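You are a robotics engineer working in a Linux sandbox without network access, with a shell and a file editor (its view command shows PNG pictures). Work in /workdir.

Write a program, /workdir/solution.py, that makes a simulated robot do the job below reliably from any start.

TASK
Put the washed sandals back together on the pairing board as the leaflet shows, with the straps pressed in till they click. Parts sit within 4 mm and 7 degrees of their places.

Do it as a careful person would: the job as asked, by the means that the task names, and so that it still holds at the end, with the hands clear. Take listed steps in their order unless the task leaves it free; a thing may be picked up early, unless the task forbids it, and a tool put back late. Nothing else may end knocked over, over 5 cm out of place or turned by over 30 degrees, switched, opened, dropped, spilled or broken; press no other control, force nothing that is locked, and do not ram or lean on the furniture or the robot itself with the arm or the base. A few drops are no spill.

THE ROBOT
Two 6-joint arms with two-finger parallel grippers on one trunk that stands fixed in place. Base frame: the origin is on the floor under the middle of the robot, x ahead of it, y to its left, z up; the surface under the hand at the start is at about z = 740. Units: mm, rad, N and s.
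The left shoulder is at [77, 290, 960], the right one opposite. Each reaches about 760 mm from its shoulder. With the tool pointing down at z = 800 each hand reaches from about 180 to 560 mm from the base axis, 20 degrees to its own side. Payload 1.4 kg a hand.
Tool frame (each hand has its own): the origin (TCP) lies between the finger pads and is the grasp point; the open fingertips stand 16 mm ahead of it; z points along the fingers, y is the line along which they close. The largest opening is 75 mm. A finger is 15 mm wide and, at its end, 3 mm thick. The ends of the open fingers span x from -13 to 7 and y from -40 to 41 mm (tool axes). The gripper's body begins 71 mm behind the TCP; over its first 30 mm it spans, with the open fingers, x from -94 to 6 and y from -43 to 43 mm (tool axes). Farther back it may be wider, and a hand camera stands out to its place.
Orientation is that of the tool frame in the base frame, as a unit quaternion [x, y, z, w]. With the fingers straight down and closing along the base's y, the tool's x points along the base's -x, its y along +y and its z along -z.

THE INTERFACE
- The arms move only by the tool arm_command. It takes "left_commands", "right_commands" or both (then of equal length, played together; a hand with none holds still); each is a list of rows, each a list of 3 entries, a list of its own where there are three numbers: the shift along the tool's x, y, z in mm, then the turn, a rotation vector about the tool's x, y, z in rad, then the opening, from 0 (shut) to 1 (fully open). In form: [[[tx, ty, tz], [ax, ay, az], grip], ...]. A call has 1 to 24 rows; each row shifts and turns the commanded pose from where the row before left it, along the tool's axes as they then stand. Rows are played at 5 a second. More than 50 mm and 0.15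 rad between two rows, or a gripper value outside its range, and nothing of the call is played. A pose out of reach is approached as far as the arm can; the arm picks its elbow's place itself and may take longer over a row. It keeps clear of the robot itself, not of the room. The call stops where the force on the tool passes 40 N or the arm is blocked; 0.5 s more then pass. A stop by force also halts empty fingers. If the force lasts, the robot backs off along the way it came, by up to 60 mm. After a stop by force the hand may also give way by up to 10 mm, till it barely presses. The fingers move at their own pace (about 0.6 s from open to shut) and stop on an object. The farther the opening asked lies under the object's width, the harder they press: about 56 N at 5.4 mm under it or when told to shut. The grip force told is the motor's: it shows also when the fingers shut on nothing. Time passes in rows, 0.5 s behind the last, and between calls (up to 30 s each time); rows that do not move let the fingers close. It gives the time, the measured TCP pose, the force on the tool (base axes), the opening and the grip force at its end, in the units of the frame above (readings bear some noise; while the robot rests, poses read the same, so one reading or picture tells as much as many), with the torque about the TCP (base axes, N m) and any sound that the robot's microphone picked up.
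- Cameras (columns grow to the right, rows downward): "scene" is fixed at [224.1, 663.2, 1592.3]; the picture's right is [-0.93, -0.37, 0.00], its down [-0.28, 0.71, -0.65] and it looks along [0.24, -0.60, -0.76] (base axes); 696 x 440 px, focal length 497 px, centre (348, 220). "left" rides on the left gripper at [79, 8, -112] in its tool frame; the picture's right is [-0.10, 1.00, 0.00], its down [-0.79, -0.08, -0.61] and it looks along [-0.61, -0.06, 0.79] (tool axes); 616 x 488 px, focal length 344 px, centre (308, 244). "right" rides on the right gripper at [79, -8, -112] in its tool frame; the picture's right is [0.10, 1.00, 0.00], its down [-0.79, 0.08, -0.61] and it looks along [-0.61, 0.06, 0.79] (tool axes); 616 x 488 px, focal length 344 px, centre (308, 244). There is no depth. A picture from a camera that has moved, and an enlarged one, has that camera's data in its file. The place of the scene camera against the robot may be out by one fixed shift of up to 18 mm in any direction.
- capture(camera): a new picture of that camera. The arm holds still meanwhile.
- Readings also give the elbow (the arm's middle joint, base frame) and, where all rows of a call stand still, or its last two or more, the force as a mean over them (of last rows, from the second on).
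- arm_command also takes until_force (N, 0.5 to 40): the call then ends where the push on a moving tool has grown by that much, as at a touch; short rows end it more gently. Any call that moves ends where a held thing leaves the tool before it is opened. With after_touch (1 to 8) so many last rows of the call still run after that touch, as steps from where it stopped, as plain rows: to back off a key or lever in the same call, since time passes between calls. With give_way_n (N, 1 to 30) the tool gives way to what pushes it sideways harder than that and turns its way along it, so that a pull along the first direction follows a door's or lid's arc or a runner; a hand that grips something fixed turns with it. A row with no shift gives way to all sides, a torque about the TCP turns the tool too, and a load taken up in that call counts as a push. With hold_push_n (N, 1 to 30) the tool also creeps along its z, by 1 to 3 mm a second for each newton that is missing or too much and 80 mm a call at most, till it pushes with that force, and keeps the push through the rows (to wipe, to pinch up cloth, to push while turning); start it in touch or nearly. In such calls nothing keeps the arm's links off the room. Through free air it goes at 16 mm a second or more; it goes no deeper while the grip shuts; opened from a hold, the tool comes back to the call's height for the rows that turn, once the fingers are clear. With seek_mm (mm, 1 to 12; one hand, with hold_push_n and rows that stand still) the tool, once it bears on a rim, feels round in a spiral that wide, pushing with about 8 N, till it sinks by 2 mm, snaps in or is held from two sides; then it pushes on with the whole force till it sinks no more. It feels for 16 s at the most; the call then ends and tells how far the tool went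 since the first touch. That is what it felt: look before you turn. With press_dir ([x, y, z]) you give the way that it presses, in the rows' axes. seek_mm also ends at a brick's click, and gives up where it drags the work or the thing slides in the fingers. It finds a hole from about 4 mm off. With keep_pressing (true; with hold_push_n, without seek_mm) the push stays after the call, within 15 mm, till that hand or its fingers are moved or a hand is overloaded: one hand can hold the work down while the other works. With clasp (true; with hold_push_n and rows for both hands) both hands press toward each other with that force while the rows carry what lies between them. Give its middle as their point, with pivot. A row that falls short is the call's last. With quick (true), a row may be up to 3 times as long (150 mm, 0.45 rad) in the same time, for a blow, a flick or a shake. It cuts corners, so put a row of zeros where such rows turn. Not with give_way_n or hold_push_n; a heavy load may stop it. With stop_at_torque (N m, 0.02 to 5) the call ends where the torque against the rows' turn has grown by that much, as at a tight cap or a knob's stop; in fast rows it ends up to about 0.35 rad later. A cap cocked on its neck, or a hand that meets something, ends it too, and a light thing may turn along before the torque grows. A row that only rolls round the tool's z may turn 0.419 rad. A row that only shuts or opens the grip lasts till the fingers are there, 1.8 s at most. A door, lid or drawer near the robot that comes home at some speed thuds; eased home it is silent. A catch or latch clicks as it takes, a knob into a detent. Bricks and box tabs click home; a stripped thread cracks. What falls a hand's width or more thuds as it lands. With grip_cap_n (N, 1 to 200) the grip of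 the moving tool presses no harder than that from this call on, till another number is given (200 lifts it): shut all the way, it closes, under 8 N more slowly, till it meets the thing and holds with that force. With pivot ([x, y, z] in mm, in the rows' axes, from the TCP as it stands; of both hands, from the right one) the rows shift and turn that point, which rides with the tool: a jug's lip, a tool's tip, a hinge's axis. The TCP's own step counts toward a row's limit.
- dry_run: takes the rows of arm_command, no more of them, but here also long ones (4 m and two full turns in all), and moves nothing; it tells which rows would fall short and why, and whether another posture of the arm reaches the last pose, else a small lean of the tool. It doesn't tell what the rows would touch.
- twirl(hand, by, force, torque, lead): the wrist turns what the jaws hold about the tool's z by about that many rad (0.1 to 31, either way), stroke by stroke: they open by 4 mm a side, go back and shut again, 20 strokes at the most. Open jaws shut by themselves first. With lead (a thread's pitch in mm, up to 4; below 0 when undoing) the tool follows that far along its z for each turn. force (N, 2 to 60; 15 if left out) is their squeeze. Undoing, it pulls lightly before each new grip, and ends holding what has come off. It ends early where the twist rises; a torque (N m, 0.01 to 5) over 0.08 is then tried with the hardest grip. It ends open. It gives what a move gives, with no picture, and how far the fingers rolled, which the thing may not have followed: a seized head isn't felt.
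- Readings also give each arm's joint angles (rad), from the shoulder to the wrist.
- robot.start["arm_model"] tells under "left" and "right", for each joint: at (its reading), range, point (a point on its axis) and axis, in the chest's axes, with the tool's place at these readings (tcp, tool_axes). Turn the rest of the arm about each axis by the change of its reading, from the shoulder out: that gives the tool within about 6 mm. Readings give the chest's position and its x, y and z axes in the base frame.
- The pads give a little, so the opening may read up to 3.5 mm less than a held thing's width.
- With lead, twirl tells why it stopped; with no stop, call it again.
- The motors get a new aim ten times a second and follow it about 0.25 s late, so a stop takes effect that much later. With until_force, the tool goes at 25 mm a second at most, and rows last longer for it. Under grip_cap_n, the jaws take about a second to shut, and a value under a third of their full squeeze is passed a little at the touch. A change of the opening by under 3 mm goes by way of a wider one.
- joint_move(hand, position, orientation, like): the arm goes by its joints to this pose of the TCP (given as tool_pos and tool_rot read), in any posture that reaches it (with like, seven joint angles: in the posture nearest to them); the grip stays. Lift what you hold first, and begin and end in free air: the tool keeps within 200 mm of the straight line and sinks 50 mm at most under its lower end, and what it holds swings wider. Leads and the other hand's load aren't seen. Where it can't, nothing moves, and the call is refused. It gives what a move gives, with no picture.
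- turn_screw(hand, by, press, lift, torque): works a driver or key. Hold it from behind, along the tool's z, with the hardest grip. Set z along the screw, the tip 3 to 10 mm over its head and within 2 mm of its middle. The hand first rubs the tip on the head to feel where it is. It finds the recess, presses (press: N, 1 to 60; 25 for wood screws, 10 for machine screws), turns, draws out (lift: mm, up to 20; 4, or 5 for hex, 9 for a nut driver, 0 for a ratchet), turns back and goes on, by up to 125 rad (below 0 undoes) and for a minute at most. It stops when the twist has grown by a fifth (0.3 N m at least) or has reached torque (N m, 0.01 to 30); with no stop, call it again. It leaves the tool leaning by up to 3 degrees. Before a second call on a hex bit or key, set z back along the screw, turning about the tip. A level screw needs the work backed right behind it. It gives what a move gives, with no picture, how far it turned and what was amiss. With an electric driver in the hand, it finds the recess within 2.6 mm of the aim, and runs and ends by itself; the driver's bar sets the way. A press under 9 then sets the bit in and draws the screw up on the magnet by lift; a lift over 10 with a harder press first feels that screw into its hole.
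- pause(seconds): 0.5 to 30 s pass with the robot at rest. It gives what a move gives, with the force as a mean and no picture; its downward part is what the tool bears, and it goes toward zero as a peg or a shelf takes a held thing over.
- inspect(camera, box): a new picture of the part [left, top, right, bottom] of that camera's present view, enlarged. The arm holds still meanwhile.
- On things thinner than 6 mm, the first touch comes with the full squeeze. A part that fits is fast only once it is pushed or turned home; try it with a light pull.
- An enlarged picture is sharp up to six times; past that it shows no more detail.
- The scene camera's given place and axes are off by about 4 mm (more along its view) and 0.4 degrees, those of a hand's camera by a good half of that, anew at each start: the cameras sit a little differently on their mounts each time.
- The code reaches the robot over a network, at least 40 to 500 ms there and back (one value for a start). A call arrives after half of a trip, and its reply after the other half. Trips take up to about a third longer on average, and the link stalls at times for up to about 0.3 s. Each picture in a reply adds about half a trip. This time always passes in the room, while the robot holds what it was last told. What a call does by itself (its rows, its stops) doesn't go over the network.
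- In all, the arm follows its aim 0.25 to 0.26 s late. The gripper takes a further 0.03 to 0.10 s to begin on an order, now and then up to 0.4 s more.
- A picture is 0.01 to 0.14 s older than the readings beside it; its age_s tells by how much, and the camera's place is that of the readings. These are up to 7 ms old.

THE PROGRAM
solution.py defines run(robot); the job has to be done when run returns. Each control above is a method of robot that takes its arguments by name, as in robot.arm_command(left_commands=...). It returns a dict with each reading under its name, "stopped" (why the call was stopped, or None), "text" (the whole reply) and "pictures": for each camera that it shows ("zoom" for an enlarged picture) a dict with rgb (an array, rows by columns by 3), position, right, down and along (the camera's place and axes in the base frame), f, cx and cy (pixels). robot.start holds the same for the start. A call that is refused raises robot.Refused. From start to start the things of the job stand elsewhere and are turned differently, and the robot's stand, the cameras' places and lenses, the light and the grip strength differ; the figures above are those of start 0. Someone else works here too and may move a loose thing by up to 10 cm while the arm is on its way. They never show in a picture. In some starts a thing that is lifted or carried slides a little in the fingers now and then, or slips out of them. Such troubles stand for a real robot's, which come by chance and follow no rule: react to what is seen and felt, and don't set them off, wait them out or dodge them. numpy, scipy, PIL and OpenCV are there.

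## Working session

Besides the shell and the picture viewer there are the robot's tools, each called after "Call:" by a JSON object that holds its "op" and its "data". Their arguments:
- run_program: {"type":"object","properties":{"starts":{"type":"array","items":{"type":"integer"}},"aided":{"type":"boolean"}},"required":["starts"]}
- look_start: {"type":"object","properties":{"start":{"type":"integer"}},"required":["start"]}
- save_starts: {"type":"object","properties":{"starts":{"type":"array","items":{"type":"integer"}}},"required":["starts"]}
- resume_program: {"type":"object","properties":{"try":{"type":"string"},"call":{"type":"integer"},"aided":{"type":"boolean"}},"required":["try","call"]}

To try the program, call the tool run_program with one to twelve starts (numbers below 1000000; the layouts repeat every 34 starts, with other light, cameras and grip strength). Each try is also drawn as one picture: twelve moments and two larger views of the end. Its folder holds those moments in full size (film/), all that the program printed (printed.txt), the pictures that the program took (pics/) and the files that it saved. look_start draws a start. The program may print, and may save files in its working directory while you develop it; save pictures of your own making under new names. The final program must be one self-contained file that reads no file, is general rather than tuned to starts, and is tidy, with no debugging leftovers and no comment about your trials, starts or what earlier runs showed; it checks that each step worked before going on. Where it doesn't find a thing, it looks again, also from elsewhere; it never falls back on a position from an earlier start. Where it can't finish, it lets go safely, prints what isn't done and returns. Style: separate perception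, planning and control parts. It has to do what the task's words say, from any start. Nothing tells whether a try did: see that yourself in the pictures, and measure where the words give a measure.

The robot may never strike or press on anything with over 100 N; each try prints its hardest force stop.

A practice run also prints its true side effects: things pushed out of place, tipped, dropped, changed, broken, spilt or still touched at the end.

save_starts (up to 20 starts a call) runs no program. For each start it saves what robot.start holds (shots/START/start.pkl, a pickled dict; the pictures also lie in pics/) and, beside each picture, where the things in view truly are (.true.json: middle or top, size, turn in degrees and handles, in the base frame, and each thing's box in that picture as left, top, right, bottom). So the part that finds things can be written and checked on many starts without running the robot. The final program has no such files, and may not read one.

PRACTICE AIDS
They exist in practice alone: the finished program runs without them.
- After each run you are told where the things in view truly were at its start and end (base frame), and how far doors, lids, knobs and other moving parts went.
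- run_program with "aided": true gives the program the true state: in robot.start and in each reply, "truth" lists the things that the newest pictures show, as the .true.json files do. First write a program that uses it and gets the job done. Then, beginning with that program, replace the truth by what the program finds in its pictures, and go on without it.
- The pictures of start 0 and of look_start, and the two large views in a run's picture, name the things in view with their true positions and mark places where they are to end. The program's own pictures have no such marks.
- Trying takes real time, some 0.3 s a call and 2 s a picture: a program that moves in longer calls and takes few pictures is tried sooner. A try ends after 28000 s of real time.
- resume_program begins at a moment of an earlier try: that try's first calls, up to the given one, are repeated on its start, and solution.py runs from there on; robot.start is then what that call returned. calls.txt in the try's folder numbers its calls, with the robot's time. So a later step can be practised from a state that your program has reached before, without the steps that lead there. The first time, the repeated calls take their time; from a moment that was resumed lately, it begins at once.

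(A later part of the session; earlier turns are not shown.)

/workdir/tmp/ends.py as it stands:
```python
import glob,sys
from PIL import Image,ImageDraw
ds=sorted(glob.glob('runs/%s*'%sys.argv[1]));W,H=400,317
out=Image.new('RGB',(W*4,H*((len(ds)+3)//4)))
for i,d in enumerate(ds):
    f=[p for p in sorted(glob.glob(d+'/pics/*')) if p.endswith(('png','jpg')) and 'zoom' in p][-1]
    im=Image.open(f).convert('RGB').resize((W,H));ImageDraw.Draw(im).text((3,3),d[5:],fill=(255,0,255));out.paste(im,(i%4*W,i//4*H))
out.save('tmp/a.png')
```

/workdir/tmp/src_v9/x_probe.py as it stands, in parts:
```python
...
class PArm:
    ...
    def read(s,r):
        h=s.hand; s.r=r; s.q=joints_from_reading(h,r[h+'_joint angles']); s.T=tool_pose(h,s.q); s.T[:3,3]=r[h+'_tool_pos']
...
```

Call:
{"op": "run_program", "data": {"starts": [34000,34035,34072,34110,34148,34186,34224,34259,34296,34334,34372,34407]}}

```text
start 34000: the program ran to its end; ended at 588 s after 308 calls; force stops 0; side effects: none; picture: runs/037_start34000/film.png
truly, at the start (base frame, mm): left sandal sole middle [432.0, 232.0, 748.0], turned 174.0 degrees; left cork footbed middle [493.0, -397.0, 747.0], turned -46.0 degrees; right sandal sole middle [542.0, -225.0, 748.0], turned 178.0 degrees; right cork footbed middle [485.0, 338.0, 747.0], turned 0.0 degrees; yellow toe strap middle [374.0, 106.0, 764.0], turned 4.0 degrees; red instep strap middle [535.0, 434.0, 772.0], turned -102.0 degrees; yellow toe strap middle [396.0, -42.0, 764.0], turned -131.0 degrees; red instep strap middle [641.0, -433.0, 772.0], turned 150.0 degrees; steel sieve middle [445.0, -635.0, 748.0], turned -90.0 degrees; wooden draining board middle [590.0, -635.0, 748.0], turned -90.0 degrees; blue roller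 brush middle [623.0, -635.0, 771.0], turned -90.0 degrees
truly, at the end (base frame, mm): left sandal sole middle [557.0, 59.0, 760.0], turned 0.0 degrees; left cork footbed middle [557.0, 58.0, 769.0], turned 0.0 degrees; right sandal sole middle [559.0, -58.0, 760.0], turned 0.0 degrees; right cork footbed middle [559.0, -58.0, 769.0], turned 0.0 degrees; yellow toe strap middle [598.0, 59.0, 782.0], turned 0.0 degrees; red instep strap middle [539.0, 58.0, 790.0], turned -180.0 degrees; yellow toe strap middle [600.0, -58.0, 782.0], turned 0.0 degrees; red instep strap middle [541.0, -58.0, 790.0], turned 180.0 degrees; steel sieve middle [445.0, -635.0, 748.0], turned -90.0 degrees; red drain bung middle [542.0, -635.0, 760.0], turned -90.0 degrees; wooden draining board middle [590.0, -635.0, 748.0], turned -90.0 degrees; blue roller brush middle [623.0, -635.0, 771.0], turned -90.0 degrees
left sole: it is not where it was seen before
Both sandals are together.

start 34035: the program ran to its end; ended at 588 s after 309 calls; force stops 0; side effects: none; picture: runs/037_start34035/film.png
truly, at the start (base frame, mm): left sandal sole middle [563.0, 183.0, 748.0], turned -1.0 degrees; left cork footbed middle [543.0, -475.0, 747.0], turned 169.0 degrees; right sandal sole middle [517.0, -303.0, 748.0], turned 5.0 degrees; right cork footbed middle [532.0, 395.0, 747.0], turned 6.0 degrees; yellow toe strap middle [395.0, -30.0, 764.0], turned -34.0 degrees; red instep strap middle [716.0, 299.0, 772.0], turned -105.0 degrees; yellow toe strap middle [408.0, -182.0, 764.0], turned 174.0 degrees; red instep strap middle [677.0, -351.0, 772.0], turned -91.0 degrees; red scrap tray middle [540.0, 600.0, 752.0], turned -90.0 degrees
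truly, at the end (base frame, mm): left sandal sole middle [559.0, 7.0, 760.0], turned 0.0 degrees; left cork footbed middle [560.0, 6.0, 769.0], turned 0.0 degrees; right sandal sole middle [559.0, -108.0, 760.0], turned 0.0 degrees; right cork footbed middle [558.0, -107.0, 769.0], turned 0.0 degrees; yellow toe strap middle [600.0, 7.0, 782.0], turned 0.0 degrees; red instep strap middle [541.0, 7.0, 790.0], turned -180.0 degrees; yellow toe strap middle [600.0, -108.0, 782.0], turned -180.0 degrees; red instep strap middle [541.0, -108.0, 790.0], turned -1.0 degrees; steel sieve middle [445.0, -685.0, 748.0], turned -90.0 degrees; red scrap tray middle [540.0, 600.0, 752.0], turned -90.0 degrees; red drain bung middle [542.0, -685.0, 760.0], turned -90.0 degrees
Both sandals are together.

start 34072: the program ran to its end; ended at 590 s after 297 calls; force stops 0; side effects: none; picture: runs/037_start34072/film.png
truly, at the start (base frame, mm): left sandal sole middle [538.0, 122.0, 748.0], turned -9.0 degrees; left cork footbed middle [483.0, -542.0, 747.0], turned 13.0 degrees; right sandal sole middle [519.0, -342.0, 748.0], turned -22.0 degrees; right cork footbed middle [496.0, 263.0, 747.0], turned -15.0 degrees; yellow toe strap middle [384.0, -95.0, 764.0], turned 29.0 degrees; red instep strap middle [396.0, 134.0, 772.0], turned 167.0 degrees; yellow toe strap middle [362.0, -254.0, 764.0], turned -12.0 degrees; red instep strap middle [677.0, -470.0, 772.0], turned -163.0 degrees
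truly, at the end (base frame, mm): left sandal sole middle [559.0, -42.0, 760.0], turned 0.0 degrees; left cork footbed middle [560.0, -42.0, 769.0], turned 0.0 degrees; right sandal sole middle [558.0, -159.0, 760.0], turned 0.0 degrees; right cork footbed middle [558.0, -159.0, 769.0], turned 0.0 degrees; yellow toe strap middle [600.0, -42.0, 782.0], turned 1.0 degrees; red instep strap middle [541.0, -42.0, 790.0], turned 180.0 degrees; yellow toe strap middle [599.0, -159.0, 782.0], turned 0.0 degrees; red instep strap middle [540.0, -159.0, 790.0], turned 0.0 degrees; red scrap tray middle [540.0, 550.0, 752.0], turned -90.0 degrees; steel sieve middle [445.0, -735.0, 748.0], turned -90.0 degrees; red drain bung middle [542.0, -735.0, 760.0], turned -90.0 degrees
right sole: the right arm did not get there: stopped in row 7 (right hand): the held thing left the tool; the commanded pose is now the measured one
Both sandals are together.

start 34110: the program ran to its end; ended at 682 s after 343 calls; force stops 0; side effects: none; picture: runs/037_start34110/film.png
truly, at the start (base frame, mm): left sandal sole middle [551.0, 111.0, 748.0], turned -172.0 degrees; left cork footbed middle [497.0, -460.0, 747.0], turned -160.0 degrees; right sandal sole middle [493.0, -321.0, 748.0], turned -3.0 degrees; right cork footbed middle [485.0, 288.0, 747.0], turned 174.0 degrees; yellow toe strap middle [374.0, 3.0, 764.0], turned 26.0 degrees; red instep strap middle [728.0, 226.0, 772.0], turned 175.0 degrees; yellow toe strap middle [419.0, -192.0, 764.0], turned -6.0 degrees; red instep strap middle [640.0, -470.0, 772.0], turned 163.0 degrees; red scrap tray middle [540.0, 550.0, 752.0], turned -90.0 degrees
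truly, at the end (base frame, mm): left sandal sole middle [559.0, -43.0, 760.0], turned 0.0 degrees; left cork footbed middle [559.0, -44.0, 769.0], turned 0.0 degrees; right sandal sole middle [558.0, -158.0, 760.0], turned 0.0 degrees; right cork footbed middle [558.0, -159.0, 769.0], turned -1.0 degrees; yellow toe strap middle [600.0, -43.0, 782.0], turned 0.0 degrees; red instep strap middle [541.0, -43.0, 790.0], turned 180.0 degrees; yellow toe strap middle [599.0, -159.0, 782.0], turned 0.0 degrees; red instep strap middle [540.0, -158.0, 790.0], turned 179.0 degrees; steel sieve middle [445.0, -735.0, 748.0], turned -90.0 degrees; red drain bung middle [542.0, -735.0, 760.0], turned -90.0 degrees
Both sandals are together.

start 34148: the program ran to its end; ended at 762 s after 353 calls; force stops 0; side effects: none; picture: runs/037_start34148/film.png
truly, at the start (base frame, mm): left sandal sole middle [424.0, 289.0, 748.0], turned -38.0 degrees; left cork footbed middle [531.0, -355.0, 747.0], turned 169.0 degrees; right sandal sole middle [514.0, -157.0, 748.0], turned 176.0 degrees; right cork footbed middle [459.0, 490.0, 747.0], turned -33.0 degrees; yellow toe strap middle [401.0, 18.0, 764.0], turned 173.0 degrees; red instep strap middle [595.0, 267.0, 772.0], turned -122.0 degrees; yellow toe strap middle [482.0, -263.0, 764.0], turned -99.0 degrees; red instep strap middle [605.0, -255.0, 772.0], turned 65.0 degrees; steel sieve middle [445.0, -585.0, 748.0], turned -90.0 degrees; red drain bung middle [542.0, -585.0, 760.0], turned -90.0 degrees; wooden draining board middle [590.0, -585.0, 748.0], turned -90.0 degrees; blue roller brush middle [623.0, -585.0, 771.0], turned -90.0 degrees
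truly, at the end (base frame, mm): left sandal sole middle [558.0, 107.0, 760.0], turned 0.0 degrees; left cork footbed middle [558.0, 108.0, 769.0], turned 0.0 degrees; right sandal sole middle [559.0, -10.0, 760.0], turned 0.0 degrees; right cork footbed middle [558.0, -9.0, 769.0], turned 0.0 degrees; yellow toe strap middle [599.0, 107.0, 782.0], turned 179.0 degrees; red instep strap middle [540.0, 107.0, 790.0], turned -180.0 degrees; yellow toe strap middle [599.0, -10.0, 782.0], turned 0.0 degrees; red instep strap middle [540.0, -10.0, 790.0], turned 179.0 degrees; steel sieve middle [445.0, -585.0, 748.0], turned -90.0 degrees; red drain bung middle [542.0, -585.0, 760.0], turned -90.0 degrees; wooden draining board middle [590.0, -585.0, 748.0], turned -90.0 degrees; blue roller brush middle [623.0, -585.0, 771.0], turned -90.0 degrees; red scrap tray middle [540.0, 700.0, 752.0], turned -90.0 degrees
right sole: the right arm did not get there: stopped in row 11 (right hand): the held thing left the tool; the commanded pose is now the measured one
right footbed: the left arm did not get there: stopped in row 10 (left hand): the held thing left the tool; the commanded pose is now the measured one
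Both sandals are together.

start 34186: the program ran to its end; ended at 522 s after 277 calls; force stops 0; side effects: none; picture: runs/037_start34186/film.png
truly, at the start (base frame, mm): left sandal sole middle [568.0, 165.0, 748.0], turned -3.0 degrees; left cork footbed middle [499.0, -436.0, 747.0], turned 2.0 degrees; right sandal sole middle [578.0, -252.0, 748.0], turned -166.0 degrees; right cork footbed middle [579.0, 277.0, 747.0], turned 0.0 degrees; yellow toe strap middle [405.0, 70.0, 764.0], turned -143.0 degrees; red instep strap middle [428.0, 410.0, 772.0], turned -151.0 degrees; yellow toe strap middle [385.0, -111.0, 764.0], turned 21.0 degrees; red instep strap middle [409.0, -205.0, 772.0], turned -85.0 degrees; red scrap tray middle [540.0, 600.0, 752.0], turned -90.0 degrees; leaflet middle [769.0, -50.0, 883.0], turned -90.0 degrees
truly, at the end (base frame, mm): left sandal sole middle [559.0, 7.0, 760.0], turned 0.0 degrees; left cork footbed middle [559.0, 7.0, 769.0], turned 0.0 degrees; right sandal sole middle [558.0, -109.0, 760.0], turned 0.0 degrees; right cork footbed middle [558.0, -109.0, 769.0], turned 0.0 degrees; yellow toe strap middle [600.0, 7.0, 782.0], turned 180.0 degrees; red instep strap middle [541.0, 7.0, 790.0], turned 180.0 degrees; yellow toe strap middle [599.0, -109.0, 782.0], turned 180.0 degrees; red instep strap middle [540.0, -109.0, 790.0], turned -180.0 degrees; steel sieve middle [445.0, -685.0, 748.0], turned -90.0 degrees; red drain bung middle [542.0, -685.0, 760.0], turned -90.0 degrees
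left sole: it is not where it was seen before
Both sandals are together.

start 34224: the program ran to its end; ended at 544 s after 289 calls; force stops 0; side effects: none; picture: runs/037_start34224/film.png
truly, at the start (base frame, mm): left sandal sole middle [393.0, 330.0, 748.0], turned 146.0 degrees; left cork footbed middle [472.0, -302.0, 747.0], turned -171.0 degrees; right sandal sole middle [424.0, -111.0, 748.0], turned -13.0 degrees; right cork footbed middle [469.0, 528.0, 747.0], turned 17.0 degrees; yellow toe strap middle [295.0, 37.0, 764.0], turned -169.0 degrees; red instep strap middle [550.0, 309.0, 772.0], turned -31.0 degrees; yellow toe strap middle [279.0, -69.0, 764.0], turned 9.0 degrees; red instep strap middle [615.0, -158.0, 772.0], turned 115.0 degrees; steel sieve middle [345.0, -535.0, 748.0], turned -90.0 degrees; red drain bung middle [442.0, -535.0, 760.0], turned -90.0 degrees; wooden draining board middle [490.0, -535.0, 748.0], turned -90.0 degrees; blue roller brush middle [523.0, -535.0, 771.0], turned -90.0 degrees; leaflet middle [669.0, 100.0, 883.0], turned -90.0 degrees; leaflet middle [668.0, -540.0, 883.0], turned -90.0 degrees
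truly, at the end (base frame, mm): left sandal sole middle [458.0, 157.0, 760.0], turned 0.0 degrees; left cork footbed middle [457.0, 158.0, 769.0], turned 0.0 degrees; right sandal sole middle [459.0, 42.0, 760.0], turned 0.0 degrees; right cork footbed middle [459.0, 42.0, 769.0], turned 0.0 degrees; yellow toe strap middle [499.0, 157.0, 782.0], turned 180.0 degrees; red instep strap middle [440.0, 158.0, 790.0], turned 179.0 degrees; yellow toe strap middle [500.0, 42.0, 782.0], turned 0.0 degrees; red instep strap middle [441.0, 42.0, 790.0], turned 179.0 degrees; steel sieve middle [345.0, -535.0, 748.0], turned -90.0 degrees; red drain bung middle [442.0, -535.0, 760.0], turned -90.0 degrees; wooden draining board middle [490.0, -535.0, 748.0], turned -90.0 degrees; blue roller brush middle [523.0, -535.0, 771.0], turned -90.0 degrees; red scrap tray middle [440.0, 750.0, 752.0], turned -90.0 degrees; leaflet middle [668.0, -540.0, 883.0], turned -90.0 degrees
Both sandals are together.

start 34259: the program ran to its end; ended at 632 s after 299 calls; force stops 0; side effects: none; picture: runs/037_start34259/film.png
truly, at the start (base frame, mm): left sandal sole middle [458.0, 173.0, 748.0], turned 8.0 degrees; left cork footbed middle [438.0, -521.0, 747.0], turned 150.0 degrees; right sandal sole middle [469.0, -299.0, 748.0], turned 89.0 degrees; right cork footbed middle [490.0, 385.0, 747.0], turned 20.0 degrees; yellow toe strap middle [357.0, -13.0, 764.0], turned -4.0 degrees; red instep strap middle [690.0, 290.0, 772.0], turned -24.0 degrees; yellow toe strap middle [348.0, -306.0, 764.0], turned -176.0 degrees; red instep strap middle [642.0, -362.0, 772.0], turned 178.0 degrees; red scrap tray middle [490.0, 600.0, 752.0], turned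 -90.0 degrees; leaflet middle [719.0, -64.0, 883.0], turned -90.0 degrees
truly, at the end (base frame, mm): left sandal sole middle [509.0, 8.0, 760.0], turned 0.0 degrees; left cork footbed middle [508.0, 8.0, 769.0], turned 0.0 degrees; right sandal sole middle [508.0, -110.0, 760.0], turned 0.0 degrees; right cork footbed middle [508.0, -110.0, 769.0], turned 1.0 degrees; yellow toe strap middle [550.0, 8.0, 782.0], turned 0.0 degrees; red instep strap middle [491.0, 8.0, 790.0], turned 0.0 degrees; yellow toe strap middle [549.0, -109.0, 782.0], turned -180.0 degrees; red instep strap middle [490.0, -110.0, 790.0], turned 0.0 degrees; steel sieve middle [395.0, -685.0, 748.0], turned -90.0 degrees; red scrap tray middle [490.0, 600.0, 752.0], turned -90.0 degrees; red drain bung middle [492.0, -685.0, 760.0], turned -90.0 degrees; wooden draining board middle [540.0, -685.0, 748.0], turned -90.0 degrees; blue roller brush middle [573.0, -685.0, 771.0], turned -90.0 degrees
left sole: it is not where it was seen before
Both sandals are together.

start 34296: the program ran to its end; ended at 525 s after 280 calls; force stops 0; side effects: none; picture: runs/037_start34296/film.png
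truly, at the start (base frame, mm): left sandal sole middle [480.0, 219.0, 748.0], turned -12.0 degrees; left cork footbed middle [429.0, -423.0, 747.0], turned 161.0 degrees; right sandal sole middle [522.0, -240.0, 748.0], turned 161.0 degrees; right cork footbed middle [450.0, 441.0, 747.0], turned 48.0 degrees; yellow toe strap middle [341.0, -80.0, 764.0], turned 12.0 degrees; red instep strap middle [598.0, 358.0, 772.0], turned 167.0 degrees; yellow toe strap middle [336.0, -214.0, 764.0], turned 22.0 degrees; red instep strap middle [667.0, -329.0, 772.0], turned -13.0 degrees
truly, at the end (base frame, mm): left sandal sole middle [508.0, 58.0, 760.0], turned 0.0 degrees; left cork footbed middle [509.0, 57.0, 769.0], turned 0.0 degrees; right sandal sole middle [507.0, -59.0, 760.0], turned 0.0 degrees; right cork footbed middle [508.0, -58.0, 769.0], turned 0.0 degrees; yellow toe strap middle [548.0, 58.0, 782.0], turned 0.0 degrees; red instep strap middle [489.0, 58.0, 790.0], turned 0.0 degrees; yellow toe strap middle [548.0, -59.0, 782.0], turned 180.0 degrees; red instep strap middle [489.0, -59.0, 790.0], turned 0.0 degrees; steel sieve middle [395.0, -635.0, 748.0], turned -90.0 degrees; red drain bung middle [492.0, -635.0, 760.0], turned -90.0 degrees; red scrap tray middle [490.0, 650.0, 752.0], turned -90.0 degrees; wooden draining board middle [540.0, -635.0, 748.0], turned -90.0 degrees; blue roller brush middle [573.0, -635.0, 771.0], turned -90.0 degrees
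Both sandals are together.

start 34334: the program ran to its end; ended at 597 s after 330 calls; force stops 0; side effects: none; picture: runs/037_start34334/film.png
truly, at the start (base frame, mm): left sandal sole middle [511.0, 249.0, 748.0], turned -167.0 degrees; left cork footbed middle [532.0, -435.0, 747.0], turned 16.0 degrees; right sandal sole middle [552.0, -212.0, 748.0], turned 98.0 degrees; right cork footbed middle [517.0, 366.0, 747.0], turned 0.0 degrees; yellow toe strap middle [399.0, 103.0, 764.0], turned 166.0 degrees; red instep strap middle [567.0, 478.0, 772.0], turned 63.0 degrees; yellow toe strap middle [403.0, -159.0, 764.0], turned -116.0 degrees; red instep strap middle [416.0, -311.0, 772.0], turned 81.0 degrees
truly, at the end (base frame, mm): left sandal sole middle [559.0, 109.0, 760.0], turned 0.0 degrees; left cork footbed middle [558.0, 108.0, 769.0], turned 0.0 degrees; right sandal sole middle [559.0, -9.0, 760.0], turned 0.0 degrees; right cork footbed middle [558.0, -8.0, 769.0], turned 0.0 degrees; yellow toe strap middle [600.0, 109.0, 782.0], turned 0.0 degrees; red instep strap middle [541.0, 109.0, 790.0], turned 0.0 degrees; yellow toe strap middle [600.0, -9.0, 782.0], turned 0.0 degrees; red instep strap middle [541.0, -8.0, 790.0], turned 179.0 degrees; steel sieve middle [445.0, -585.0, 748.0], turned -90.0 degrees; red drain bung middle [542.0, -585.0, 760.0], turned -90.0 degrees; wooden draining board middle [590.0, -585.0, 748.0], turned -90.0 degrees; red scrap tray middle [540.0, 700.0, 752.0], turned -90.0 degrees; blue roller brush middle [623.0, -585.0, 771.0], turned -90.0 degrees
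Both sandals are together.

start 34372: the program ran to its end; ended at 550 s after 280 calls; force stops 0; side effects: none; picture: runs/037_start34372/film.png
truly, at the start (base frame, mm): left sandal sole middle [528.0, 184.0, 748.0], turned 3.0 degrees; left cork footbed middle [456.0, -424.0, 747.0], turned -36.0 degrees; right sandal sole middle [519.0, -268.0, 748.0], turned -4.0 degrees; right cork footbed middle [442.0, 363.0, 747.0], turned 42.0 degrees; yellow toe strap middle [341.0, -26.0, 764.0], turned 74.0 degrees; red instep strap middle [724.0, 258.0, 772.0], turned 177.0 degrees; yellow toe strap middle [340.0, 93.0, 764.0], turned -21.0 degrees; red instep strap middle [682.0, -345.0, 772.0], turned 95.0 degrees; red scrap tray middle [490.0, 600.0, 752.0], turned -90.0 degrees; leaflet middle [720.0, -67.0, 883.0], turned -89.0 degrees
truly, at the end (base frame, mm): left sandal sole middle [509.0, 8.0, 760.0], turned 0.0 degrees; left cork footbed middle [508.0, 8.0, 769.0], turned 0.0 degrees; right sandal sole middle [509.0, -109.0, 760.0], turned 0.0 degrees; right cork footbed middle [509.0, -108.0, 769.0], turned 0.0 degrees; yellow toe strap middle [550.0, -109.0, 782.0], turned 180.0 degrees; red instep strap middle [490.0, 8.0, 790.0], turned 0.0 degrees; yellow toe strap middle [549.0, 8.0, 782.0], turned -1.0 degrees; red instep strap middle [491.0, -108.0, 790.0], turned 179.0 degrees; steel sieve middle [395.0, -685.0, 748.0], turned -90.0 degrees; red scrap tray middle [490.0, 600.0, 752.0], turned -90.0 degrees; red drain bung middle [492.0, -685.0, 760.0], turned -90.0 degrees; wooden draining board middle [540.0, -685.0, 748.0], turned -90.0 degrees; blue roller brush middle [573.0, -685.0, 771.0], turned -90.0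 degrees
Both sandals are together.

start 34407: the program ran to its end; ended at 581 s after 288 calls; force stops 0; side effects: none; picture: runs/037_start34407/film.png
truly, at the start (base frame, mm): left sandal sole middle [364.0, 276.0, 748.0], turned -7.0 degrees; left cork footbed middle [408.0, -392.0, 747.0], turned 9.0 degrees; right sandal sole middle [438.0, -182.0, 748.0], turned 14.0 degrees; right cork footbed middle [376.0, 461.0, 747.0], turned 31.0 degrees; yellow toe strap middle [325.0, 130.0, 764.0], turned 178.0 degrees; red instep strap middle [627.0, 369.0, 772.0], turned -167.0 degrees; yellow toe strap middle [276.0, 8.0, 764.0], turned 3.0 degrees; red instep strap middle [673.0, -210.0, 772.0], turned -170.0 degrees; leaflet middle [672.0, 99.0, 883.0], turned -91.0 degrees
truly, at the end (base frame, mm): left sandal sole middle [458.0, 109.0, 760.0], turned -1.0 degrees; left cork footbed middle [459.0, 108.0, 769.0], turned -1.0 degrees; right sandal sole middle [458.0, -8.0, 760.0], turned 0.0 degrees; right cork footbed middle [458.0, -8.0, 769.0], turned -1.0 degrees; yellow toe strap middle [499.0, 108.0, 782.0], turned 179.0 degrees; red instep strap middle [440.0, 109.0, 790.0], turned 178.0 degrees; yellow toe strap middle [498.0, -8.0, 782.0], turned 0.0 degrees; red instep strap middle [439.0, -8.0, 790.0], turned 0.0 degrees; steel sieve middle [345.0, -585.0, 748.0], turned -90.0 degrees; red drain bung middle [442.0, -585.0, 760.0], turned -90.0 degrees; wooden draining board middle [490.0, -585.0, 748.0], turned -90.0 degrees; blue roller brush middle [523.0, -585.0, 771.0], turned -90.0 degrees; red scrap tray middle [440.0, 700.0, 752.0], turned -90.0 degrees; leaflet middle [668.0, -590.0, 883.0], turned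 -90.0 degrees
left sole: it is not between the fingers
Both sandals are together.
```

```bash
cd /workdir && sed -i "s/and 'zoom' in p\]\[-1\]/and 'zoom' in p][-2]/; s/W,H=400,317/W,H=300,238/" tmp/ends.py && python3 tmp/ends.py 037; cmp solution.py runs/037_start34407/solution.py && echo same; grep -c "open(" solution.py
```

```text
same
0
```

View /workdir/tmp/a.png

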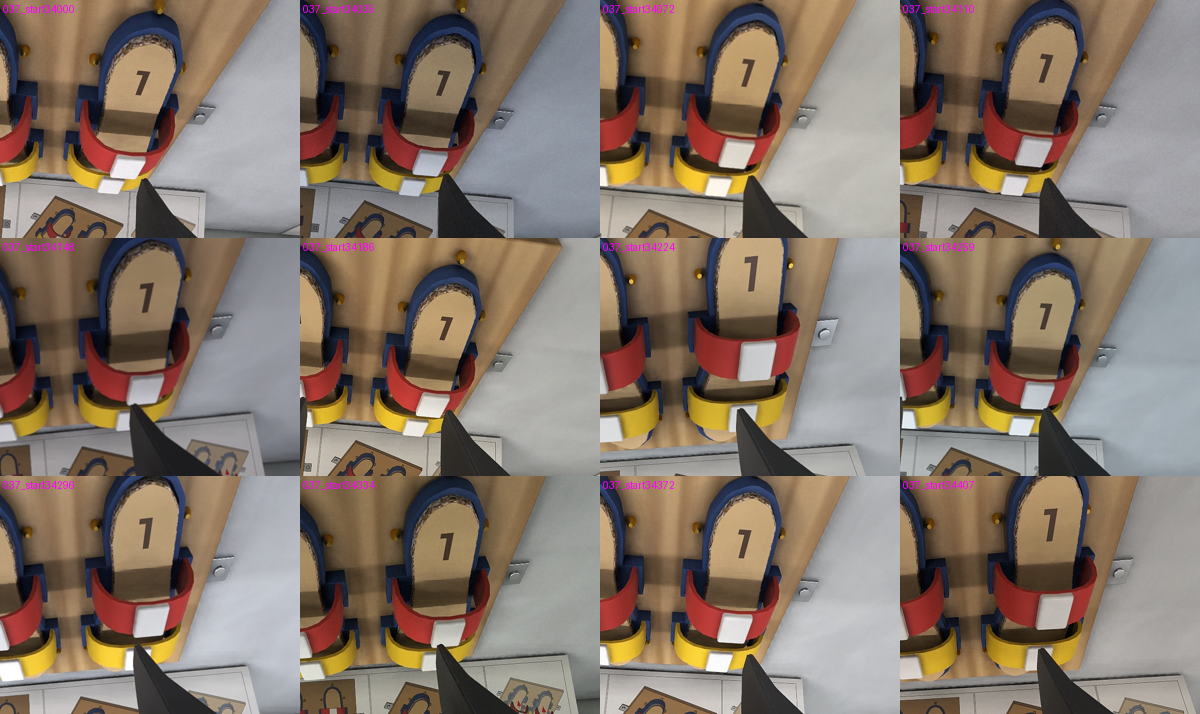

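```bash
cd /workdir && md5sum solution.py tmp/final_v5.py && python3 -c "import ast;ast.parse(open('solution.py').read());print('parses')" && wc -l solution.py && grep -nE "open\(|imwrite|\.save\(|truth|pickle" solution.py | head
```

```text
f49ea609215f651bdbbcc1fc2781b2f8  solution.py
f49ea609215f651bdbbcc1fc2781b2f8  tmp/final_v5.py
parses
2063 solution.py
```

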